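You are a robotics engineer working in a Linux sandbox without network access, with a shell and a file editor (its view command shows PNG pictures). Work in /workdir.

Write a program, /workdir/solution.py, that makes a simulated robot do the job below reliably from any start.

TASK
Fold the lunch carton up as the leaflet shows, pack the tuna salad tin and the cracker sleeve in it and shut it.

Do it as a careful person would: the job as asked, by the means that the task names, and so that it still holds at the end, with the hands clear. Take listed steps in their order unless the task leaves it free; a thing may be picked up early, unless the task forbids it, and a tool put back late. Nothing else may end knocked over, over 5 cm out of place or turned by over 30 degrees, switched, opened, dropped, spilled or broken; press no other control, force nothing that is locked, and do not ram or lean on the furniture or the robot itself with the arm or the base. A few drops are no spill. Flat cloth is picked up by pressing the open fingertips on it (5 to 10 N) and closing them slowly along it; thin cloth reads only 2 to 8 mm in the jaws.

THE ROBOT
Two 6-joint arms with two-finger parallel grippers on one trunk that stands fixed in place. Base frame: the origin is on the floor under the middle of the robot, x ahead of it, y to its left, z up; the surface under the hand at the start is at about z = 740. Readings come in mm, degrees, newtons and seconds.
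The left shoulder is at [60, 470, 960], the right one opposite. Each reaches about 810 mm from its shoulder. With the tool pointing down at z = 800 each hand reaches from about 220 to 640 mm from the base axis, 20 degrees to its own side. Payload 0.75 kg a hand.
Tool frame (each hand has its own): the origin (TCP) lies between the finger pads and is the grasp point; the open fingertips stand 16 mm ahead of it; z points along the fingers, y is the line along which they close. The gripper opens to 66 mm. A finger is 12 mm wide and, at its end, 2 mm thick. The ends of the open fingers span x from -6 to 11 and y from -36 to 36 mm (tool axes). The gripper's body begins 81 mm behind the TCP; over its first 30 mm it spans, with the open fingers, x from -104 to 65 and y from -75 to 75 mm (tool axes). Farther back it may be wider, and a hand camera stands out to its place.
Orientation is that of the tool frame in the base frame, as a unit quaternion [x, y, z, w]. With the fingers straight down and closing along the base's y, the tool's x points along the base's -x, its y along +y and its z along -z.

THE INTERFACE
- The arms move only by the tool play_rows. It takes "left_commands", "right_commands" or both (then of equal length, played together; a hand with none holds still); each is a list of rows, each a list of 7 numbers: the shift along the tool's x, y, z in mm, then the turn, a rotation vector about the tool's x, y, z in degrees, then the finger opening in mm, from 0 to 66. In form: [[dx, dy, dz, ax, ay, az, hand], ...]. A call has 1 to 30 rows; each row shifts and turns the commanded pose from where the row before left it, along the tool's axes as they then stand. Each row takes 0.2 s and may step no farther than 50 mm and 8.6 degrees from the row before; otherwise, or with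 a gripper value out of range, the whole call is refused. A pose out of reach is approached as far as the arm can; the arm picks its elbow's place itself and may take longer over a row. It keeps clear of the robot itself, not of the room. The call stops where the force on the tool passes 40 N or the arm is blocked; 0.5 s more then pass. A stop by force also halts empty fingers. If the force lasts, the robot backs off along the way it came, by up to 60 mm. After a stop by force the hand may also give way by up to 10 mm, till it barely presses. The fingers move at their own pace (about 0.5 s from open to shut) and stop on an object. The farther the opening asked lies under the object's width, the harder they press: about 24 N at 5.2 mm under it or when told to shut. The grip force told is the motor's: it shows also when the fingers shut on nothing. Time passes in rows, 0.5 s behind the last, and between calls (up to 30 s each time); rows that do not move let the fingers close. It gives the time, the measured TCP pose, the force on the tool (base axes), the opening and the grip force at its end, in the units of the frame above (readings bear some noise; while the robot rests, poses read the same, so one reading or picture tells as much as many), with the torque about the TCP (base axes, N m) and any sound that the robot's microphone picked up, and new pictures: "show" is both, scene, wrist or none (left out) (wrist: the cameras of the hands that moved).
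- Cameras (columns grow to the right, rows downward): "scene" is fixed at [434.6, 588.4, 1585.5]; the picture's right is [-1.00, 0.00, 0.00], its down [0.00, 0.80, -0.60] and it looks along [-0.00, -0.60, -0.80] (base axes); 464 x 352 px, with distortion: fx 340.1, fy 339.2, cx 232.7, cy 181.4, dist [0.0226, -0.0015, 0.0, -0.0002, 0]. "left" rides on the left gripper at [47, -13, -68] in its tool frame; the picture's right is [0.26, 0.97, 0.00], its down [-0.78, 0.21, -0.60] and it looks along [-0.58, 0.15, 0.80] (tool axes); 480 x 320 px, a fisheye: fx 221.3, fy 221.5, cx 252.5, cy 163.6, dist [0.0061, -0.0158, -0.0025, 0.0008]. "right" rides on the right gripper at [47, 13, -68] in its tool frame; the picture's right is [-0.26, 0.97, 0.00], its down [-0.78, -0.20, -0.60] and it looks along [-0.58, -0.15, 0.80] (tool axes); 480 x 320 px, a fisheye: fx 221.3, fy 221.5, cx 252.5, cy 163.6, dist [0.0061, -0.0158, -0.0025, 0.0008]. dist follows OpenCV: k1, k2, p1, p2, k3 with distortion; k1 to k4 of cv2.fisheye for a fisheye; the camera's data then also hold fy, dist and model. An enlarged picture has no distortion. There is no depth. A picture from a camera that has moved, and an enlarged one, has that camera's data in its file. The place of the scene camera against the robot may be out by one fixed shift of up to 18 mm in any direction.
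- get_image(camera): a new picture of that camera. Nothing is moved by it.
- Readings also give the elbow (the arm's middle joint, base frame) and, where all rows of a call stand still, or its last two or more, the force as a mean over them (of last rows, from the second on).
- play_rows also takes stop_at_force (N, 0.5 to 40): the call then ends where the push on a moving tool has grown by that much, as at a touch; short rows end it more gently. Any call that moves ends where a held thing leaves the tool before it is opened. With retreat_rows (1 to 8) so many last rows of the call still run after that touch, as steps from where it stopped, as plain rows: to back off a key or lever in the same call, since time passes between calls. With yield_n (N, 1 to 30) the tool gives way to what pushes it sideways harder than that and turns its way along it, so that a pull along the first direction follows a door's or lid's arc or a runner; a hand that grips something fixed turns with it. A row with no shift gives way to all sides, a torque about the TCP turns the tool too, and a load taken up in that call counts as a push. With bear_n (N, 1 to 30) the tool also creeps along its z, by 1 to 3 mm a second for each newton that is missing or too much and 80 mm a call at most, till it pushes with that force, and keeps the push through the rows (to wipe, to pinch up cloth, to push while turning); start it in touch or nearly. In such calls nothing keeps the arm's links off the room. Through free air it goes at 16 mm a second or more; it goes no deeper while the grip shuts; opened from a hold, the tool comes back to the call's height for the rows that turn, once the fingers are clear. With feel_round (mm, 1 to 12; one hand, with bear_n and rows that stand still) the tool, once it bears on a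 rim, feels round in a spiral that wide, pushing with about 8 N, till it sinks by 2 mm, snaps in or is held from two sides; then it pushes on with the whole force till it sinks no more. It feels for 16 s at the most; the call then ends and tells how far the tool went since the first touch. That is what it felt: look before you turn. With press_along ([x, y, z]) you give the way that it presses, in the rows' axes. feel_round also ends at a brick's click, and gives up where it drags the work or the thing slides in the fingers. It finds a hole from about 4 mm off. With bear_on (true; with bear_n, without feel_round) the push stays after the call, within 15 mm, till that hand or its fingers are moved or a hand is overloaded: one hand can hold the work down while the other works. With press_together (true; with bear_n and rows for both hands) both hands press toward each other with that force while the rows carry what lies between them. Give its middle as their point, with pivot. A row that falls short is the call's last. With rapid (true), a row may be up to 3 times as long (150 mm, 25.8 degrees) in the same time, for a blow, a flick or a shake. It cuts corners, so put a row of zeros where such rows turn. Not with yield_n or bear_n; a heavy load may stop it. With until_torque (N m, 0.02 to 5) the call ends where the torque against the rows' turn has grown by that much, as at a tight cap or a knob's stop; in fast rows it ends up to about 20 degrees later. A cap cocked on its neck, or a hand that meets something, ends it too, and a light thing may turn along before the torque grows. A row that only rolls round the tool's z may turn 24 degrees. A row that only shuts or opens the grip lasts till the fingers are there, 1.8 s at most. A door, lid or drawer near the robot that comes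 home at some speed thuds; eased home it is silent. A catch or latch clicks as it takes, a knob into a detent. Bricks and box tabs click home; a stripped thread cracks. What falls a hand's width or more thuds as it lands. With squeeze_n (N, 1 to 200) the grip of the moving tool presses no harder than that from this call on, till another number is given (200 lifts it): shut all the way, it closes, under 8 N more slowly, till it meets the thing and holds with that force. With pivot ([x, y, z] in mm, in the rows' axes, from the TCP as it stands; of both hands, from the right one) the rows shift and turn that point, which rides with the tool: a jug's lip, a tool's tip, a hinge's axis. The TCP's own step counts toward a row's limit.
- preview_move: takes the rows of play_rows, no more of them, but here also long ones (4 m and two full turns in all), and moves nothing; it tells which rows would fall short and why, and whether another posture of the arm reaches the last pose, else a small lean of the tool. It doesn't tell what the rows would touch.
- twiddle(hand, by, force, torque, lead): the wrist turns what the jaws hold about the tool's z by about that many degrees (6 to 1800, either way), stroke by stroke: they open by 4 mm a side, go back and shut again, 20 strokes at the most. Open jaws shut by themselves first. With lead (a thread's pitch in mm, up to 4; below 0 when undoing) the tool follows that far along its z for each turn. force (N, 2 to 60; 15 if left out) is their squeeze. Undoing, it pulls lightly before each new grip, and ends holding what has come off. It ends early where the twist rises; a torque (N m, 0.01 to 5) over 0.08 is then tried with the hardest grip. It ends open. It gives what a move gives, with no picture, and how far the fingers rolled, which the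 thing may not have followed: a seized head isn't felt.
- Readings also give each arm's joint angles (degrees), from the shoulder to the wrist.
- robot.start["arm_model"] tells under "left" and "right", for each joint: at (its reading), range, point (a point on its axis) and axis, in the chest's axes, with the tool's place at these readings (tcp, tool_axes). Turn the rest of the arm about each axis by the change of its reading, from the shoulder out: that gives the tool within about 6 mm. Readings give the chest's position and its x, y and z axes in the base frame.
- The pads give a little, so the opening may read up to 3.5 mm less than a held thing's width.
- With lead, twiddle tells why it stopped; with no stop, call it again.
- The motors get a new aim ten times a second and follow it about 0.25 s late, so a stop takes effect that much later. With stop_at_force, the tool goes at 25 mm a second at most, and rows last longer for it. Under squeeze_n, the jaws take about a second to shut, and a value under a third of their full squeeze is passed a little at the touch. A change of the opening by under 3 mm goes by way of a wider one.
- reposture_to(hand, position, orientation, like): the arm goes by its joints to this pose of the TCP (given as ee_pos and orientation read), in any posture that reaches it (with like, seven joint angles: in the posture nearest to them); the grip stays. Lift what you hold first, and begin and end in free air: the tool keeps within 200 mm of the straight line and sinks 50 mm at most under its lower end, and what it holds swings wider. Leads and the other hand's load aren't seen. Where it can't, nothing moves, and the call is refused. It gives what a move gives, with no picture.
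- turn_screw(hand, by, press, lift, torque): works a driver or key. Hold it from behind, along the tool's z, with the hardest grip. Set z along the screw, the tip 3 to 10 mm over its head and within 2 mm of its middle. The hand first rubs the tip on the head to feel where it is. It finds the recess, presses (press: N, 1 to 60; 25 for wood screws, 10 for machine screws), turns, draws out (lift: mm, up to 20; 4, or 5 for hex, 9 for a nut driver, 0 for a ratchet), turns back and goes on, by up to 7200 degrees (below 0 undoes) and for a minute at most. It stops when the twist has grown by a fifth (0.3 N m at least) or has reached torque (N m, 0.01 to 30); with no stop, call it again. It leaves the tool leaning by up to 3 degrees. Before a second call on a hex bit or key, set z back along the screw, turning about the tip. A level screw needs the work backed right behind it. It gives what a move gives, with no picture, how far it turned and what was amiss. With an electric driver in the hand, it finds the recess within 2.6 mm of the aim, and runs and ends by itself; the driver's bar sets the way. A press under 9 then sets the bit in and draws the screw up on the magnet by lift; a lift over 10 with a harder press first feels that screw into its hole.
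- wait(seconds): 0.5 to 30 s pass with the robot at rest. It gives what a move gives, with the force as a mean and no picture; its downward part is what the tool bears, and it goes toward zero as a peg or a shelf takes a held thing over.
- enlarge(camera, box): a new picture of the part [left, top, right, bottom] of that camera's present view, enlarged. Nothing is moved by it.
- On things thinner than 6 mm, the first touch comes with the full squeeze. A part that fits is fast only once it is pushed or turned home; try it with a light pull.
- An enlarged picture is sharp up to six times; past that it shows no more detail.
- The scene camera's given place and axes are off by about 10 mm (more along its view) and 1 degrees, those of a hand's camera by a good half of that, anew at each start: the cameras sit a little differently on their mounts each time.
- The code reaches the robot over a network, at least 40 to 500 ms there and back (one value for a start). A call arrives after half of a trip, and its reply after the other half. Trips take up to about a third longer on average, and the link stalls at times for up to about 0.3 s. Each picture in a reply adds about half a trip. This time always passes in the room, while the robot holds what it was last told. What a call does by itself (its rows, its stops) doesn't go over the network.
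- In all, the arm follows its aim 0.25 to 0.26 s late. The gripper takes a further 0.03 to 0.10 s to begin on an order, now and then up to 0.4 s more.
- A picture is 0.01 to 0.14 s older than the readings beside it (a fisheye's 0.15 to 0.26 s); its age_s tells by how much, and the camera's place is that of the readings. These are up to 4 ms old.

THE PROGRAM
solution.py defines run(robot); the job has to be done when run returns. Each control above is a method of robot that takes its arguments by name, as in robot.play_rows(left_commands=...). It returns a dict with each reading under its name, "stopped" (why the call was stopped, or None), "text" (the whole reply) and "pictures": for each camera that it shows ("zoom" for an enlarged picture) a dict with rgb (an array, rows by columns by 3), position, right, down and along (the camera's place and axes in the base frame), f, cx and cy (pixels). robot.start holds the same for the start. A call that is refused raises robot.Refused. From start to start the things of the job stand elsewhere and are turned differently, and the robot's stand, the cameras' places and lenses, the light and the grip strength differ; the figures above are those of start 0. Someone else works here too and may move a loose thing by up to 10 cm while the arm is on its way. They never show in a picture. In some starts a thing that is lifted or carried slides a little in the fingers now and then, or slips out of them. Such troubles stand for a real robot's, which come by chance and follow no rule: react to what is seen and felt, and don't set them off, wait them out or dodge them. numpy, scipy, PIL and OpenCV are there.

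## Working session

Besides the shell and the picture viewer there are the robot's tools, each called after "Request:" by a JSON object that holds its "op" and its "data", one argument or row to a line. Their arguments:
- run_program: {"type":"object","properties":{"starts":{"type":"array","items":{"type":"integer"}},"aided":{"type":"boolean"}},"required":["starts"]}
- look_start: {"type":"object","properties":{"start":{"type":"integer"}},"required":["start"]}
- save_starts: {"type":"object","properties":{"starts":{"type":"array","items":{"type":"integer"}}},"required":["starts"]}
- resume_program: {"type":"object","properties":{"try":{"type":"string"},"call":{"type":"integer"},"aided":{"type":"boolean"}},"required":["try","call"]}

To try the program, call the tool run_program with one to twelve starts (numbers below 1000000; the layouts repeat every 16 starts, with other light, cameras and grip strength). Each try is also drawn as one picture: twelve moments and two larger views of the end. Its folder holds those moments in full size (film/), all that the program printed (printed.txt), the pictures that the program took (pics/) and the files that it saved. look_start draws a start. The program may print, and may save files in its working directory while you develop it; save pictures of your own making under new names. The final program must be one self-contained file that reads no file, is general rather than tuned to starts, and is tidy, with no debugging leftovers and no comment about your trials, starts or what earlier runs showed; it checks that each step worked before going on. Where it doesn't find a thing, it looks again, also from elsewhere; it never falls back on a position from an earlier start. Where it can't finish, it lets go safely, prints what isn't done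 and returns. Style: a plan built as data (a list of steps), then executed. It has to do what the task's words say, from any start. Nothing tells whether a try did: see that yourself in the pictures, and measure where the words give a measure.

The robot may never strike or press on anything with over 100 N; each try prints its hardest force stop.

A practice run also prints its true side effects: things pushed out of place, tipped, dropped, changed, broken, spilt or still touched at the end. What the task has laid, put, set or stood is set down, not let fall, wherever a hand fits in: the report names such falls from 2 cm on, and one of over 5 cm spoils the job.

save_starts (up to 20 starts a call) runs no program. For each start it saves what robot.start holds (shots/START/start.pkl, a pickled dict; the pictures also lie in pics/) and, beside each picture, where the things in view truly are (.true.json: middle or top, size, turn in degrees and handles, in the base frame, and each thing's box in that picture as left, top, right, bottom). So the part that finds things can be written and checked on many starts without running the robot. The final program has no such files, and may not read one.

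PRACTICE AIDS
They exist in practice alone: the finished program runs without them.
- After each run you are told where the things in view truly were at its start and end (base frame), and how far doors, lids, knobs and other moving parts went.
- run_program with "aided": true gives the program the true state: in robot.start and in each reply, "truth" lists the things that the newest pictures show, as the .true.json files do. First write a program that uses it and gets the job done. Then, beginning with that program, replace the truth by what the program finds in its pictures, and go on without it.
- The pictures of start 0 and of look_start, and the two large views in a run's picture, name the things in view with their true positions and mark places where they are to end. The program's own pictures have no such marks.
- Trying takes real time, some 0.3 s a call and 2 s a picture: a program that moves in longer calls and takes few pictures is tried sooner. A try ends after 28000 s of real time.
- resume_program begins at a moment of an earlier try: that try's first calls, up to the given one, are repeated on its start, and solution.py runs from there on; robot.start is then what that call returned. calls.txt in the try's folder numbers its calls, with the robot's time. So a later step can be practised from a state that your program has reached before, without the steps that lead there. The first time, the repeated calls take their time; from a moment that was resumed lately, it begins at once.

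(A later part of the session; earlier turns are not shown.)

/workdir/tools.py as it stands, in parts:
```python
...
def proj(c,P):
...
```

Request:
{"op": "run_program", "data": {
  "starts": [0,1,7],
  "aided": true
}}

```text
start 0: the program ran to its end; ended at 160 s after 155 calls; force stops 0; side effects: none; picture: runs/011_start0/film.png
truly, at the start (base frame, mm): lunch carton middle [382.0, -1.0, 741.0], turned -92.0 degrees; tuna salad tin middle [433.0, 342.0, 749.0], turned -69.0 degrees; lunch carton inside top [386.0, -1.0, 743.0], turned -92.0 degrees; cracker sleeve middle [360.0, -313.0, 749.0], turned -81.0 degrees; lunch carton left front ear middle [306.0, 102.0, 741.0], turned to -0.0 degrees (shut 90.0, open 0.0); lunch carton left outer wall middle [386.0, 114.0, 741.0], turned to -0.0 degrees (shut 90.0, open 0.0); lunch carton left wall top middle [387.0, 148.0, 741.0], turned to -0.0 degrees (shut 90.0, open 0.0); lunch carton left inner wall middle [388.0, 182.0, 741.0], turned to -0.0 degrees (shut 90.0, open 0.0); lunch carton right wall top middle [377.0, -151.0, 741.0], turned to -0.0 degrees (shut 90.0, open 0.0); lunch carton right front ear middle [300.0, -100.0, 741.0], turned to -0.0 degrees (shut 90.0, open 0.0); lunch carton right inner wall middle [376.0, -185.0, 741.0], turned to -0.0 degrees (shut 90.0, open 0.0); lunch carton right outer wall middle [378.0, -116.0, 741.0], turned to -0.0 degrees (shut 90.0, open 0.0); lunch carton front wall middle [302.0, 1.0, 741.0], turned to 0.0 degrees (shut 90.0, open 0.0); lunch carton left back ear middle [464.0, 97.0, 741.0], turned to 0.0 degrees (shut 90.0, open 0.0); lunch carton right back ear middle [458.0, -105.0, 741.0], turned to 0.0 degrees (shut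 90.0, open 0.0); lunch carton back wall middle [463.0, -4.0, 741.0], turned to -0.0 degrees (shut 90.0, open 0.0)
truly, at the end (base frame, mm): lunch carton middle [382.0, -1.0, 741.0], turned -92.0 degrees; tuna salad tin middle [433.0, 342.0, 749.0], turned -69.0 degrees; lunch carton inside top [386.0, -1.0, 743.0], turned -92.0 degrees; cracker sleeve middle [360.0, -313.0, 749.0], turned -81.0 degrees; checked napkin middle [361.0, -682.0, 755.0], its own corners [[386.0, -649.0, 741.0], [422.0, -775.0, 741.0], [387.0, -639.0, 749.0], [302.0, -587.0, 741.0]], 31% lying open; lunch carton left front ear middle [306.0, 102.0, 741.0], turned to -0.0 degrees (shut 90.0, open 0.0); lunch carton left wall top middle [387.0, 148.0, 741.0], turned to -0.0 degrees (shut 90.0, open 0.0); lunch carton left inner wall middle [388.0, 182.0, 741.0], turned to -0.0 degrees (shut 90.0, open 0.0); lunch carton left outer wall middle [386.0, 114.0, 741.0], turned to -0.0 degrees (shut 90.0, open 0.0); lunch carton front wall middle [302.0, 1.0, 741.0], turned to 0.0 degrees (shut 90.0, open 0.0); lunch carton left back ear middle [464.0, 97.0, 741.0], turned to 0.0 degrees (shut 90.0, open 0.0); lunch carton back wall middle [463.0, -4.0, 741.0], turned to -0.0 degrees (shut 90.0, open 0.0); lunch carton left lid wing middle [544.0, 88.0, 741.0], turned to 0.0 degrees (shut 90.0, open 0.0); lunch carton right front ear middle [300.0, -100.0, 741.0], turned to -0.0 degrees (shut 90.0, open 0.0); striped tea towel middle [643.0, -665.0, 758.0], its own corners [[630.0, -566.0, 741.0], [544.0, -708.0, 741.0], [715.0, -765.0, 741.0], [727.0, -605.0, 772.0]], 23% lying open; lunch carton right outer wall middle [378.0, -116.0, 741.0], turned to -0.0 degrees (shut 90.0, open 0.0)
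truly, parts that move: lunch carton left front ear turns from 90 (shut) to 0 (open) degrees: -0 at the start, -0 to -0 on the way, -0 at the end; lunch carton left outer wall turns from 90 (shut) to 0 (open) degrees: -0 at the start, -0 to -0 on the way, -0 at the end; lunch carton left wall top turns from 90 (shut) to 0 (open) degrees: -0 at the start, -0 to -0 on the way, -0 at the end; lunch carton left inner wall turns from 90 (shut) to 0 (open) degrees: -0 at the start, -0 to -0 on the way, -0 at the end; lunch carton right wall top turns from 90 (shut) to 0 (open) degrees: -0 at the start, -0 to -0 on the way, -0 at the end; lunch carton right front ear turns from 90 (shut) to 0 (open) degrees: -0 at the start, -0 to -0 on the way, -0 at the end; lunch carton right inner wall turns from 90 (shut) to 0 (open) degrees: -0 at the start, -0 to -0 on the way, -0 at the end; lunch carton right outer wall turns from 90 (shut) to 0 (open) degrees: -0 at the start, -0 to -0 on the way, -0 at the end
 2.4 at [ -34.9 -475.2  162.3] err [0.6 5.4 2.3] F [2.7, 0.4, 1.6] g 66.0 
  LOOK  [382.0, -1.0, 741.0] -92.0 0 
  LOOK  [382.0, -1.0, 741.0] -92.0 0 
  TEXT ["left hand out of reach, approached as far as the arm can: row 1 (row 1: the arm can't take that pose from this posture; short by 9.0 mm and 7.0 degrees)"]
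  TEXT ["left hand out of reach, approached as far as the arm can: row 1 (row 1: the arm can't take that pose from this posture; short by 10.0 mm and 5.0 degrees)"]
  TEXT ["left hand out of reach, approached as far as the arm can: row 1 (row 1: the arm can't take that pose from this posture; short by 21.0 mm and 5.0 degrees)"]
  TEXT ["left hand out of reach, approached as far as the arm can: row 1 (row 1: the arm can't take that pose from this posture; short by 10.0 mm and 6.0 degrees)"]
  TEXT ["left hand out of reach, approached as far as the arm can: row 3 (row 3: the arm can't take that pose from this posture; short by 7.0 mm and 6.0 degrees)"]
  TEXT ["left hand out of reach, approached as far as the arm can: row 2 (row 2: the arm would meet the robot's body; short by 28.0 mm and 6.0 degrees)"]
  TEXT ["left hand out of reach, approached as far as the arm can: row 4 (row 4: the arm can't take that pose from this posture; short by 16.0 mm and 5.0 degrees)"]
  TEXT ["left hand out of reach, approached as far as the arm can: row 6 (row 6: the arm would meet the robot's body; short by 3.0 mm and 1.0 degrees)"]
l t 77.8 at [-71.1 147.8  90. ] err [ -13.9 -330.8  -70. ] F [0.5, -0.3, 1.6] g 66.0 
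  TEXT ['right hand out of reach, approached as far as the arm can: row 7 (row 7: joint 4 at its end (1 is at the shoulder); short by 2.0 mm and 4.0 degrees)']
  TEXT ["right hand out of reach, approached as far as the arm can: row 1 (row 1: the arm can't take that pose from this posture; short by 2.0 mm and 3.0 degrees)"]
  TEXT ['right hand out of reach, approached as far as the arm can: row 2 (row 2: joint 4 at its end (1 is at the shoulder); short by 8.0 mm and 8.0 degrees)']
  TEXT ["right hand out of reach, approached as far as the arm can: row 1 (row 1: the arm can't take that pose from this posture; short by 6.0 mm and 3.0 degrees)"]
  TEXT ['right hand out of reach, approached as far as the arm can: row 8 (row 8: joint 4 at its end (1 is at the shoulder); short by 14.0 mm and 7.0 degrees)']
r t 159.7 at [  15.4 -578.1   18.9] err [  47.3  -99.3 -141.1] F [-2.5, 2.7, 3.0] g 66.0 
taken dict_keys(['stopped', 'text', 'taken', 'truth', 'pictures'])

start 1: the program ran to its end; ended at 203 s after 155 calls; force stops 0; side effects: none; picture: runs/011_start1/film.png
truly, at the start (base frame, mm): lunch carton middle [364.0, 51.0, 741.0], turned -83.0 degrees; tuna salad tin middle [411.0, 304.0, 749.0], turned -104.0 degrees; lunch carton inside top [368.0, 51.0, 743.0], turned -83.0 degrees; cracker sleeve middle [437.0, -295.0, 749.0], turned -99.0 degrees; lunch carton left inner wall middle [342.0, 233.0, 741.0], turned to -0.0 degrees (shut 90.0, open 0.0); lunch carton left wall top middle [346.0, 200.0, 741.0], turned to -0.0 degrees (shut 90.0, open 0.0); lunch carton left outer wall middle [350.0, 165.0, 741.0], turned to -0.0 degrees (shut 90.0, open 0.0); lunch carton left back ear middle [430.0, 161.0, 741.0], turned to 0.0 degrees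 (shut 90.0, open 0.0); lunch carton right front ear middle [297.0, -59.0, 741.0], turned to -0.0 degrees (shut 90.0, open 0.0); lunch carton left front ear middle [273.0, 142.0, 741.0], turned to -0.0 degrees (shut 90.0, open 0.0); lunch carton right wall top middle [381.0, -98.0, 741.0], turned to -0.0 degrees (shut 90.0, open 0.0); lunch carton right outer wall middle [377.0, -63.0, 741.0], turned to -0.0 degrees (shut 90.0, open 0.0); lunch carton right inner wall middle [385.0, -132.0, 741.0], turned to -0.0 degrees (shut 90.0, open 0.0); lunch carton left lid wing middle [510.0, 164.0, 741.0], turned to 0.0 degrees (shut 90.0, open 0.0); lunch carton front wall middle [284.0, 41.0, 741.0], turned to 0.0 degrees (shut 90.0, open 0.0); lunch carton back wall middle [444.0, 60.0, 741.0], turned to -0.0 degrees (shut 90.0, open 0.0)
truly, at the end (base frame, mm): lunch carton middle [364.0, 51.0, 741.0], turned -83.0 degrees; tuna salad tin middle [411.0, 304.0, 749.0], turned -104.0 degrees; lunch carton inside top [368.0, 51.0, 743.0], turned -83.0 degrees; cracker sleeve middle [437.0, -295.0, 749.0], turned -99.0 degrees; lunch carton left outer wall middle [350.0, 165.0, 741.0], turned to -0.0 degrees (shut 90.0, open 0.0); lunch carton left front ear middle [273.0, 142.0, 741.0], turned to -0.0 degrees (shut 90.0, open 0.0); lunch carton left wall top middle [346.0, 200.0, 741.0], turned to -0.0 degrees (shut 90.0, open 0.0); checked napkin middle [361.0, -682.0, 755.0], its own corners [[386.0, -649.0, 741.0], [422.0, -775.0, 741.0], [387.0, -639.0, 749.0], [302.0, -587.0, 741.0]], 31% lying open; lunch carton left inner wall middle [342.0, 233.0, 741.0], turned to -0.0 degrees (shut 90.0, open 0.0); lunch carton left back ear middle [430.0, 161.0, 741.0],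 turned to 0.0 degrees (shut 90.0, open 0.0); lunch carton front wall middle [284.0, 41.0, 741.0], turned to 0.0 degrees (shut 90.0, open 0.0); lunch carton back wall middle [444.0, 60.0, 741.0], turned to -0.0 degrees (shut 90.0, open 0.0); lunch carton left lid wing middle [510.0, 164.0, 741.0], turned to 0.0 degrees (shut 90.0, open 0.0); lunch carton right front ear middle [297.0, -59.0, 741.0], turned to -0.0 degrees (shut 90.0, open 0.0); lunch carton lid middle [522.0, 69.0, 741.0], turned to -0.0 degrees (shut 90.0, open 0.0); lunch carton right outer wall middle [377.0, -63.0, 741.0], turned to -0.0 degrees (shut 90.0, open 0.0)
truly, parts that move: lunch carton left inner wall turns from 90 (shut) to 0 (open) degrees: -0 at the start, -0 to -0 on the way, -0 at the end; lunch carton left wall top turns from 90 (shut) to 0 (open) degrees: -0 at the start, -0 to -0 on the way, -0 at the end; lunch carton left outer wall turns from 90 (shut) to 0 (open) degrees: -0 at the start, -0 to -0 on the way, -0 at the end; lunch carton left back ear turns from 90 (shut) to 0 (open) degrees: 0 at the start, 0 to 0 on the way, 0 at the end; lunch carton right front ear turns from 90 (shut) to 0 (open) degrees: -0 at the start, -0 to -0 on the way, -0 at the end; lunch carton left front ear turns from 90 (shut) to 0 (open) degrees: -0 at the start, -0 to -0 on the way, -0 at the end; lunch carton right wall top turns from 90 (shut) to 0 (open) degrees: -0 at the start, -0 to -0 on the way, -0 at the end; lunch carton right outer wall turns from 90 (shut) to 0 (open) degrees: -0 at the start, -0 to -0 on the way, -0 at the end
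 at [ -98.2 -520.2  159. ] err [-0.   2.8 -1. ] F [0.0, 0.7, 2.4] g 66.0 
  LOOK  [364.0, 51.0, 741.0] -83.0 0 
  LOOK  [364.0, 51.0, 741.0] -83.0 0 
  TEXT ["left hand out of reach, approached as far as the arm can: row 1 (row 1: the arm can't take that pose from this posture; short by 8.0 mm and 7.0 degrees)"]
  TEXT ["left hand out of reach, approached as far as the arm can: row 1 (row 1: the arm can't take that pose from this posture; short by 9.0 mm and 5.0 degrees)"]
  TEXT ["left hand out of reach, approached as far as the arm can: row 1 (row 1: the arm can't take that pose from this posture; short by 21.0 mm and 5.0 degrees)"]
  TEXT ["left hand out of reach, approached as far as the arm can: row 1 (row 1: the arm can't take that pose from this posture; short by 12.0 mm and 6.0 degrees)"]
  TEXT ["left hand out of reach, approached as far as the arm can: row 3 (row 3: the arm can't take that pose from this posture; short by 8.0 mm and 6.0 degrees)"]
  TEXT ["left hand out of reach, approached as far as the arm can: row 2 (row 2: the arm would meet the robot's body; short by 24.0 mm and 6.0 degrees)"]
  TEXT ["left hand out of reach, approached as far as the arm can: row 4 (row 4: the arm can't take that pose from this posture; short by 13.0 mm and 5.0 degrees)"]
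  TEXT ["left hand out of reach, approached as far as the arm can: row 7 (row 7: the arm would meet the robot's body; short by 17.0 mm and 8.0 degrees)"]
l t 100.0 at [-36.   98.3  90. ] err [ -13.7 -335.8  -70. ] F [1.0, -1.7, 2.8] g 66.0 
  TEXT ['right hand out of reach, approached as far as the arm can: row 7 (row 7: joint 4 at its end (1 is at the shoulder); short by 2.0 mm and 4.0 degrees)']
  TEXT ["right hand out of reach, approached as far as the arm can: row 1 (row 1: the arm can't take that pose from this posture; short by 2.0 mm and 3.0 degrees)"]
  TEXT ['right hand out of reach, approached as far as the arm can: row 2 (row 2: joint 4 at its end (1 is at the shoulder); short by 7.0 mm and 8.0 degrees)']
  TEXT ["right hand out of reach, approached as far as the arm can: row 1 (row 1: the arm can't take that pose from this posture; short by 6.0 mm and 3.0 degrees)"]
  TEXT ['right hand out of reach, approached as far as the arm can: row 8 (row 8: joint 4 at its end (1 is at the shoulder); short by 15.0 mm and 7.0 degrees)']
r t 202.9 at [ -60.  -626.6   21.7] err [  50.8  -98.2 -138.3] F [-2.4, 3.0, 3.4] g 66.0 
taken dict_keys(['stopped', 'text', 'taken', 'truth', 'pictures'])

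start 7: the program ran to its end; ended at 154 s after 155 calls; force stops 0; side effects: none; picture: runs/011_start7/film.png
truly, at the start (base frame, mm): lunch carton middle [328.0, 26.0, 741.0], turned -85.0 degrees; tuna salad tin middle [354.0, 321.0, 749.0], turned -72.0 degrees; lunch carton inside top [332.0, 26.0, 743.0], turned -85.0 degrees; cracker sleeve middle [329.0, -301.0, 749.0], turned -79.0 degrees; lunch carton left inner wall middle [312.0, 209.0, 741.0], turned to -0.0 degrees (shut 90.0, open 0.0); lunch carton left wall top middle [315.0, 175.0, 741.0], turned to -0.0 degrees (shut 90.0, open 0.0); lunch carton left outer wall middle [318.0, 140.0, 741.0], turned to -0.0 degrees (shut 90.0, open 0.0); lunch carton left back ear middle [397.0, 133.0, 741.0], turned to 0.0 degrees (shut 90.0, open 0.0); lunch carton right wall top middle [341.0, -124.0, 741.0], turned to -0.0 degrees (shut 90.0, open 0.0); lunch carton right inner wall middle [343.0, -157.0, 741.0], turned to -0.0 degrees (shut 90.0, open 0.0); lunch carton right outer wall middle [338.0, -89.0, 741.0], turned to -0.0 degrees (shut 90.0, open 0.0); lunch carton right front ear middle [258.0, -82.0, 741.0], turned to -0.0 degrees (shut 90.0, open 0.0); lunch carton left lid wing middle [478.0, 134.0, 741.0], turned to 0.0 degrees (shut 90.0, open 0.0); lunch carton left front ear middle [240.0, 120.0, 741.0], turned to -0.0 degrees (shut 90.0, open 0.0); lunch carton right back ear middle [415.0, -68.0, 741.0], turned to 0.0 degrees (shut 90.0, open 0.0); lunch carton back wall middle [408.0, 33.0, 741.0], turned to -0.0 degrees (shut 90.0, open 0.0)
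truly, at the end (base frame, mm): lunch carton middle [328.0, 26.0, 741.0], turned -85.0 degrees; tuna salad tin middle [354.0, 321.0, 749.0], turned -72.0 degrees; lunch carton inside top [332.0, 26.0, 743.0], turned -85.0 degrees; cracker sleeve middle [329.0, -301.0, 749.0], turned -79.0 degrees; checked napkin middle [361.0, -682.0, 755.0], its own corners [[386.0, -649.0, 741.0], [422.0, -775.0, 741.0], [387.0, -639.0, 749.0], [302.0, -587.0, 741.0]], 31% lying open; lunch carton left wall top middle [315.0, 175.0, 741.0], turned to -0.0 degrees (shut 90.0, open 0.0); lunch carton left outer wall middle [318.0, 140.0, 741.0], turned to -0.0 degrees (shut 90.0, open 0.0); lunch carton left inner wall middle [312.0, 209.0, 741.0], turned to -0.0 degrees (shut 90.0, open 0.0); lunch carton left front ear middle [240.0, 120.0, 741.0], turned to -0.0 degrees (shut 90.0, open 0.0); lunch carton left back ear middle [397.0, 133.0, 741.0], turned to 0.0 degrees (shut 90.0, open 0.0); lunch carton front wall middle [248.0, 19.0, 741.0], turned to 0.0 degrees (shut 90.0, open 0.0); lunch carton back wall middle [408.0, 33.0, 741.0], turned to -0.0 degrees (shut 90.0, open 0.0); lunch carton left lid wing middle [478.0, 134.0, 741.0], turned to 0.0 degrees (shut 90.0, open 0.0); lunch carton lid middle [486.0, 40.0, 741.0], turned to -0.0 degrees (shut 90.0, open 0.0); lunch carton right front ear middle [258.0, -82.0, 741.0], turned to -0.0 degrees (shut 90.0, open 0.0); lunch carton right outer wall middle [338.0, -89.0, 741.0], turned to -0.0 degrees (shut 90.0, open 0.0)
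truly, parts that move: lunch carton left inner wall turns from 90 (shut) to 0 (open) degrees: -0 at the start, -0 to -0 on the way, -0 at the end; lunch carton left wall top turns from 90 (shut) to 0 (open) degrees: -0 at the start, -0 to -0 on the way, -0 at the end; lunch carton left outer wall turns from 90 (shut) to 0 (open) degrees: -0 at the start, -0 to -0 on the way, -0 at the end; lunch carton left back ear turns from 90 (shut) to 0 (open) degrees: 0 at the start, 0 to 0 on the way, 0 at the end; lunch carton right wall top turns from 90 (shut) to 0 (open) degrees: -0 at the start, -0 to -0 on the way, -0 at the end; lunch carton right inner wall turns from 90 (shut) to 0 (open) degrees: -0 at the start, -0 to -0 on the way, -0 at the end; lunch carton right outer wall turns from 90 (shut) to 0 (open) degrees: -0 at the start, -0 to -0 on the way, -0 at the end; lunch carton right front ear turns from 90 (shut) to 0 (open) degrees: -0 at the start, -0 to -0 on the way, -0 at the end
.2 at [ -41.6 -501.5  162.2] err [0.3 2.8 2.2] F [0.9, 0.2, 2.8] g 66.0 
  LOOK  [328.0, 26.0, 741.0] -85.0 0 
  LOOK  [328.0, 26.0, 741.0] -85.0 0 
  TEXT ["left hand out of reach, approached as far as the arm can: row 1 (row 1: the arm can't take that pose from this posture; short by 9.0 mm and 7.0 degrees)"]
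  TEXT ["left hand out of reach, approached as far as the arm can: row 1 (row 1: the arm can't take that pose from this posture; short by 10.0 mm and 5.0 degrees)"]
  TEXT ["left hand out of reach, approached as far as the arm can: row 1 (row 1: the arm can't take that pose from this posture; short by 22.0 mm and 5.0 degrees)"]
  TEXT ["left hand out of reach, approached as far as the arm can: row 1 (row 1: the arm can't take that pose from this posture; short by 10.0 mm and 6.0 degrees)"]
  TEXT ["left hand out of reach, approached as far as the arm can: row 3 (row 3: the arm can't take that pose from this posture; short by 7.0 mm and 6.0 degrees)"]
  TEXT ["left hand out of reach, approached as far as the arm can: row 2 (row 2: the arm would meet the robot's body; short by 26.0 mm and 6.0 degrees)"]
  TEXT ["left hand out of reach, approached as far as the arm can: row 4 (row 4: the arm can't take that pose from this posture; short by 13.0 mm and 5.0 degrees)"]
  TEXT ["left hand out of reach, approached as far as the arm can: row 7 (row 7: the arm would meet the robot's body; short by 17.0 mm and 8.0 degrees)"]
l t 75.2 at [ -1.7 122.1  85.5] err [ -14.3 -332.5  -74.5] F [1.2, -2.0, -1.3] g 66.0 
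  TEXT ['right hand out of reach, approached as far as the arm can: row 7 (row 7: joint 4 at its end (1 is at the shoulder); short by 2.0 mm and 4.0 degrees)']
  TEXT ["right hand out of reach, approached as far as the arm can: row 1 (row 1: the arm can't take that pose from this posture; short by 2.0 mm and 3.0 degrees)"]
  TEXT ['right hand out of reach, approached as far as the arm can: row 2 (row 2: joint 4 at its end (1 is at the shoulder); short by 7.0 mm and 8.0 degrees)']
  TEXT ["right hand out of reach, approached as far as the arm can: row 1 (row 1: the arm can't take that pose from this posture; short by 6.0 mm and 3.0 degrees)"]
  TEXT ['right hand out of reach, approached as far as the arm can: row 8 (row 8: joint 4 at its end (1 is at the shoulder); short by 15.0 mm and 7.0 degrees)']
r t 153.8 at [  -1.8 -606.5   25.7] err [  49.   -98.4 -134.3] F [-2.6, 3.6, 2.9] g 66.0 
taken dict_keys(['stopped', 'text', 'taken', 'truth', 'pictures'])
```

```bash
cd /workdir; ls runs/01[123]*
```

```text
runs/011_start0:
calib.pkl
calls.txt
film
film.png
pics
printed.txt
solution.py

runs/011_start1:
calib.pkl
calls.txt
film
film.png
pics
printed.txt
solution.py

runs/011_start7:
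calib.pkl
calls.txt
film
film.png
pics
printed.txt
solution.py
```

```bash
cd /workdir; mkdir -p src; cat > src/a_geom.py <<'E'
import cv2
import numpy as np
from scipy.spatial.transform import Rotation

TABLE = 740.0
HANDS = ("left", "right")
SIGN = {"left": 1, "right": -1}
OTHER = {"left": "right", "right": "left"}
X, Y, Z = np.eye(3)


# ---------------------------------------------------------------- geometry

def turn(axis, degrees):
    """Rotation matrix about a unit axis."""
    return cv2.Rodrigues(np.asarray(axis, float) * np.radians(degrees))[0]


def rotvec(matrix):
    """Rotation vector of a matrix, in degrees."""
    return Rotation.from_matrix(matrix).as_rotvec(degrees=True)


def unit(vector):
    return vector / (np.linalg.norm(vector, axis=-1, keepdims=True) + 1e-12)


def aim(azimuth, tilt, roll=0.0):
    """Tool axes with the fingers tilted from straight down toward an azimuth."""
    return turn(Z, azimuth) @ turn(Y, 180 - tilt) @ turn(Z, roll)


# -------------------------------------------------------------- kinematics

UPPER_ARM, FOREARM, HAND = np.array([59.55, 0.0, 300.0]), 300.0, 199.7
JOINT_RANGE = np.array([[-175, 175], [-104, 70], [2, 178], [-175, 175], [-105, 126], [-175, 175]])


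def shoulder(hand):
    return np.array([60.0, 470.0 * SIGN[hand], 960.0])


def forward(hand, q):
    """TCP, tool axes, and a point and an axis for each joint."""
    base = turn(Z, q[0])
    elbow = shoulder(hand) + base @ turn(Y, q[1]) @ UPPER_ARM
    fore = base @ turn(Y, q[1] + q[2] - 90) @ turn(X, q[3])
    wrist = elbow + FOREARM * fore[:, 0]
    tool = fore @ turn(Y, q[4]) @ turn(X, q[5]) @ turn(Y, 90)
    points = np.array([shoulder(hand), shoulder(hand), elbow, wrist, wrist, wrist])
    axes = np.array([Z, base[:, 1], base[:, 1], fore[:, 0], fore[:, 1], tool[:, 2]])
    return wrist + HAND * tool[:, 2], tool, points, axes


def inverse(hand, tcp, tool):
    """Joint angles (elbow up, wrist bent down), or None where the wrist is out of reach."""
    d = tcp - HAND * tool[:, 2] - shoulder(hand)
    upper, far = np.linalg.norm(UPPER_ARM), np.linalg.norm(d)
    if far > upper + FOREARM - 2:
        return None
    rise = np.arcsin(d[2] / far)
    at_shoulder = np.arccos((upper ** 2 + far ** 2 - FOREARM ** 2) / (2 * upper * far))
    at_wrist = np.arccos((FOREARM ** 2 + far ** 2 - upper ** 2) / (2 * FOREARM * far))
    swing = np.degrees(np.arctan2(d[1], d[0]))
    lift = np.degrees(np.arctan2(UPPER_ARM[2], UPPER_ARM[0]) - rise - at_shoulder)
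    dip = np.degrees(at_wrist - rise)
    m = (turn(Z, swing) @ turn(Y, dip)).T @ tool @ turn(Y, -90)
    wrist = np.degrees([np.arctan2(m[1, 0], -m[2, 0]), np.arccos(np.clip(m[0, 0], -1, 1)),
                        np.arctan2(m[0, 1], m[0, 2])])
    return np.array([swing, lift, dip + 90 - lift, *wrist])


def joints_of(reply, hand):
    """The read joint angles, counted the same way round for both arms."""
    q = np.array(reply[hand + "_joint angles"], float)[[0, 1, 3, 4, 5, 6]]
    q[[0, 3, 5]] *= -SIGN[hand]
    return q


def pose_of(reply, hand):
    return (np.array(reply[hand + "_ee_pos"], float),
            Rotation.from_quat(reply[hand + "_orientation"]).as_matrix())
E
cat > vis0.py <<'E'
exec(open('src/a_geom.py').read())
HALF=1.45
def mirror(p): return p+[(u,-v) for u,v in p[::-1]]
def panels():
    P={'floor':(None,(0,0),Y,mirror([(-48.9,83.3),(48.9,83.3)])),
       'front':('floor',(-48.9,0),Y,mirror([(-100.5,0.01),(-102,5.3),(-105.7,9.1),(-111,10.5),(-111,80),(-48.9,80)])),
       'back':('floor',(48.9,0),-Y,mirror([(48.9,80),(112.4,80)])),
       'lid':('back',(112.4,0),-Y,mirror([(112.4,72),(206.4,72)])),
       'tuck':('lid',(206.4,0),-Y,mirror([(206.4,68),(241,68),(249.4,66.3),(256.6,61.6),(261.3,54.4),(263,46)]))}
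    for n,s in SIGN.items():
        ear=[(52,80),(52,120),(56,124),(94,124),(108.5,99),(110,80)]
        for k,(par,v,o) in {'front ear':('front',80,[(-u,v) for u,v in ear]),'back ear':('back',80,ear),
          'outer':('floor',83.3,[(-48.9,83.3),(-50,88),(-50,146.4),(50,146.4),(50,88),(48.9,83.3)]),
          'top':(n+' outer',146.4,[(-46,146.4),(-46,153.1),(46,153.1),(46,146.4)]),
          'inner':(n+' top',153.1,[(-46,153.1),(-44,212),(-11,212),(-9,215),(9,215),(11,212),(44,212),(46,153.1)]),
          'wing':('lid',72,[(115,72),(117,84),(124,97),(137,112),(154.5,125),(181,125),(200,72)])}.items():
            P[n+' '+k]=(par,(0,s*v),s*X,[(u,s*w) for u,w in o])
    return P
P=panels()
from tools import proj
lab=np.zeros((1000,900),np.uint8)
for i,(n,p) in enumerate(P.items()): cv2.fillPoly(lab,[np.round((np.array(p[3])+[150,250])*2).astype(np.int32)],i+1)
S=[];SEG=[]
def addseg(n,a,b,nn):
    L=np.linalg.norm(b-a);t=(b-a)/L
    if L<7: return
    for s in np.linspace(2.5,L-2.5,max(int(L/4),1)):
        q=a+t*s;o=np.round((q+nn*1.1+[150,250])*2).astype(int)
        if n=='slot' or lab[o[1],o[0]]==0: S.append([*q,*t,*nn,len(SEG)])
    SEG.append((n,a,b))
for n,p in P.items():
    o=np.array(p[3],float);sg=np.sign(cv2.contourArea(o.astype(np.float32),True))
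    for a,b in zip(o,np.roll(o,-1,0)):
        t=unit(b-a);addseg(n,a,b,sg*np.array([t[1],-t[0]]))
for s in (1,-1):
    addseg('slot',np.array([-10.5,74.5*s]),np.array([10.5,74.5*s]),np.array([0,s]));addseg('slot',np.array([-10.5,79.5*s]),np.array([10.5,79.5*s]),np.array([0,-s]))
S=np.array(S)
def pert(c,x,piv):
    R=turn(x[3:6],1);d=dict(c);d['position']=piv+R@(c['position']-piv)+x[:3]
    for k in('right','down','along'): d[k]=R@c[k]
    return d
def samp(im,xy):
    sh=xy.shape[:-1];m=xy.reshape(sh[0],-1,2).astype(np.float32)
    return cv2.remap(im,m[...,0],m[...,1],cv2.INTER_LINEAR).reshape(*sh,-1)
def fit(c,pos,yaw,piv,x=None):
    Rc=turn(Z,yaw);z0=np.zeros((len(S),1))
    Pw=np.c_[S[:,:2],z0+2*HALF]@Rc.T+[*pos,740];T=np.c_[S[:,2:4],z0]@Rc.T;N=np.c_[S[:,4:6],z0]@Rc.T
    rgb=c['rgb'].astype(np.float32);L=np.log(cv2.GaussianBlur(rgb,(0,0),.7)+12)
    dark=cv2.dilate(cv2.morphologyEx(((rgb[...,0]-rgb[...,2]<22)&(rgb[...,0]<110)).astype(np.uint8),cv2.MORPH_OPEN,np.ones((6,6))),np.ones((7,7)))
    ok=cv2.erode(np.pad(1-dark,1),np.ones((5,5)))[1:-1,1:-1].astype(np.float32)
    F=L[...,1]*3-L[...,0]*2
    gx=cv2.Sobel(F,cv2.CV_32F,1,0)/8*ok;gy=cv2.Sobel(F,cv2.CV_32F,0,1)/8*ok;G=np.dstack([gx,gy])
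    def geo(x):
        cc=pert(c,x,piv);p=proj(cc,Pw);t=unit(proj(cc,Pw+T)-p);n=np.c_[t[:,1],-t[:,0]];k=((proj(cc,Pw+N)-p)*n).sum(1);n*=np.sign(k)[:,None];return p,t,n,abs(k)
    def refine(x,sigs):
        for sig in sigs:
            p,t,n,k=geo(x);r=np.arange(-3*sig-1,3*sig+1.1,.5 if sig<3 else 1)
            g=sum(-(samp(G,p[:,None]+r[None,:,None]*n[:,None]+a*t[:,None])*n[:,None]).sum(-1) for a in(-1.5,0,1.5))/3
            g=np.maximum(g,0);lk=(g/.02)**(2 if sig>1.6 else 3)
            if sig>1.6: lk=lk/(1+lk/9)
            w=lk*np.exp(-r**2/2/sig**2);W=w.sum(1)*(r[1]-r[0]);d=(w*r).sum(1)/(w.sum(1)+1e-9);wt=W/(W+3)
            J=np.stack([((proj(pert(c,x+e*.05,piv),Pw)-p)*n).sum(1)/.05 for e in np.eye(6)],1)
            pr=np.diag(1/np.array([12,12,12,3,3,3.])**2)*sig**2*2
            dx=np.zeros(6)
            for _ in range(3):
                w2=wt/(1+((d-J@dx)/sig*2)**2)
                dx=np.linalg.solve(J.T@(J*w2[:,None])+pr,J.T@(w2*d)-pr@x)
            x=x+dx*(1.4 if sig>1.6 else 1)
        return x,w2.sum(),samp(ok,p[:,None]).sum(),(d-J@dx)/k,w2,J,k
    rng=np.random.default_rng(0);C=[]
    Gb=cv2.GaussianBlur(G/(np.linalg.norm(G,axis=-1,keepdims=True)+.03),(0,0),2.5)
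    p,t,n,k=geo(np.zeros(6));J2=np.stack([(proj(pert(c,e*.05,piv),Pw)-p)/.05 for e in np.eye(6)],0)
    xs=rng.normal(size=(4000,6))*[8,8,8,2.5,2.5,2.5]*(1 if c.get('model')=='fisheye' else [1.5,1.5,1.5,.3,.3,.4])
    sc=-(samp(Gb,p[None,::3]+np.einsum('ab,bcd->acd',xs,J2[:,::3]))*n[None,::3]).sum((1,2))
    best=max((refine(xs[i],[5,4,4,3,3,2,2,1.5]) for i in np.argsort(-sc)[:5]),key=lambda r:r[1])
    return refine(best[0],[3,2,2,1.5,1.5,1.2,1.2,1.2]),Pw
E
cat > t1.py <<'E'
exec(open('vis0.py').read())
import pickle
np.set_printoptions(precision=1,suppress=True,linewidth=200)
OUT={};ims=[]
for st in (0,1,7):
    D,T,am=pickle.load(open(f'runs/011_start{st}/calib.pkl','rb'))
    M={'front wall':(-80,0),'back wall':(80.7,0),'left inner wall':(0,183.8),'right inner wall':(0,-183.8),'left outer wall':(0,115),'right outer wall':(0,-115),'left wall top':(0,149.8),'right wall top':(0,-149.8),'left back ear':(79,101.2),'right back ear':(79,-101.2),'left front ear':(-79,101.2),'right front ear':(-79,-101.2),'left lid wing':(159,95),'right lid wing':(159,-95)}
    a=np.array([complex(*v) for k,v in M.items()]);b=np.array([complex(*T['lunch carton '+k]['centre'][:2]) for k in M])
    r=((b-b.mean())*(a-a.mean()).conj()).sum();r/=abs(r);o=b.mean()-r*a.mean();pos=(o.real,o.imag);yaw=np.degrees(np.angle(r));print(pos,yaw)
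    OUT[st]=[]
    for h,pc,qc,r,r2,r3 in D:
        c=r3['pictures'][h];tcp,tool=pose_of(r2,h);q=joints_of(r2,h)
        (x,sc,nv,res,w,J,k),Pw=fit(c,pos,yaw,tcp)
        OUT[st].append(dict(h=h,q=q,tcp=tcp,tool=tool,x=x,sc=sc,nv=nv,res=res,w=w,k=k,H=J.T@(J*w[:,None]),cam={k:v for k,v in c.items() if k!='rgb'},pc=pc,qc=qc,F=r2[h+'_contact_force']))
        if st==0 and len(OUT[st])%3==0:
            print(h[0],q,forward(h,q)[0]-tcp,x,int(sc),int(nv))
            im=c['rgb'][...,::-1].copy()
            for p,ww in zip(proj(pert(c,x,tcp),Pw),w): cv2.circle(im,tuple(np.round(p).astype(int)),0,(255,0,0) if ww>.3 else (0,0,255),-1)
            ims.append(im)
pickle.dump(OUT,open('cal_out.pkl','wb'))
cv2.imwrite('v/m.png',np.vstack([np.hstack(ims[i*4:i*4+4]) for i in range(3)]))
E
time python3 t1.py
```

```text
(np.float64(382.03324605311656), np.float64(-1.409444976157154)) -1.8462558093302543
l [-34.7  19.5 111.5 -36.5  42.3  -3.3] [-0.4  0.1  0.1] [ 8.6 -4.  12.  -1.2  0.9 -0.4] 249 309
l [-45.8  20.7  92.5 -25.4  50.8  15.4] [0.2 0.1 0.1] [ 0.8 -3.1 12.2 -0.9  1.1 -0.8] 258 313
l [-38.   22.  102.  -54.3  39.1  41.9] [-0.2 -0.3  0.3] [ 2.9 -1.9 14.8 -1.5  0.3 -0.7] 238 290
l [ -38.3   13.1  125.6 -102.6    2.3  104.4] [-0.1  0.   0.2] [-1.3 -6.7 12.2 -1.5 -0.1 -0.4] 237 294
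l [ -38.3   13.1  125.2 -104.5    2.3  105.9] [-0.2  0.3 -0.2] [-1.1 -6.8 12.8 -1.5 -0.1 -0.4] 237 293
l [-58.   21.4 114.2 -76.2 -17.3  68.4] [ 0.2 -0.   0.4] [-3.2 -5.   7.3 -0.4  0.8 -0.5] 230 274
l [-61.6  16.3 141.6 -31.2 -37.8  72.5] [-0.3 -0.  -0.1] [-5.4  2.2 -2.5  0.8  0.9  0.5] 255 322
l [-60.8  13.5 131.5 -60.  -24.4  82.5] [-0.3 -0.4  0.3] [-6.5 -3.1  0.6 -0.1  1.1 -0.1] 197 233
r [  34.8   16.7  104.7   21.3   35.  -130.2] [-0.1 -0.2  0.3] [ 3.7  5.9 -3.7 -0.9  0.6  2.9] 226 334
r [  39.9   32.    87.9   15.7   53.3 -156.5] [ 0.4 -0.2 -0.1] [ 0.1  5.5 -3.4 -0.8  1.1  2.7] 200 295
r [  33.4   15.6  124.3   96.9   24.5 -165.7] [ 0.4 -0.1  0.1] [ 6.3  9.5  1.8  0.9 -1.   3.2] 203 310
r [ 41.1  24.2  97.9   1.1  57.7 -35.1] [ 0.3 -0.3  0. ] [ 6.6 -3.7 -3.4 -1.1  0.8  2.4] 198 313
r [  32.2   23.7  111.2   46.7   42.1 -102.1] [ 0.  -0.1  0.2] [ 4.5  3.8 -3.3  0.5  0.2  3. ] 248 384
r [ 34.   19.1 114.   43.1  39.7 -46.7] [-0.1 -0.1  0. ] [ 2.3  0.4 -6.4  0.1 -0.1  2.9] 217 320
r [  43.6   10.9  131.7  175.9   11.8 -130.2] [-0.  -0.2 -0.4] [ 8.4  4.3 -2.5  0.4 -3.   1.7] 183 221
r [  3.9  24.  126.7  96.8  49.3 -90.8] [-0.3  0.1  0.1] [ 3.1  4.6 -2.5  0.8 -1.8  2.1] 113 170
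(np.float64(363.5365790039839), np.float64(50.751092616417345)) 6.7546227022573575
(np.float64(327.6776911614921), np.float64(25.75082579203716)) 4.948010355433081
real	0m37.163s
user	0m35.780s
sys	0m1.100s
```

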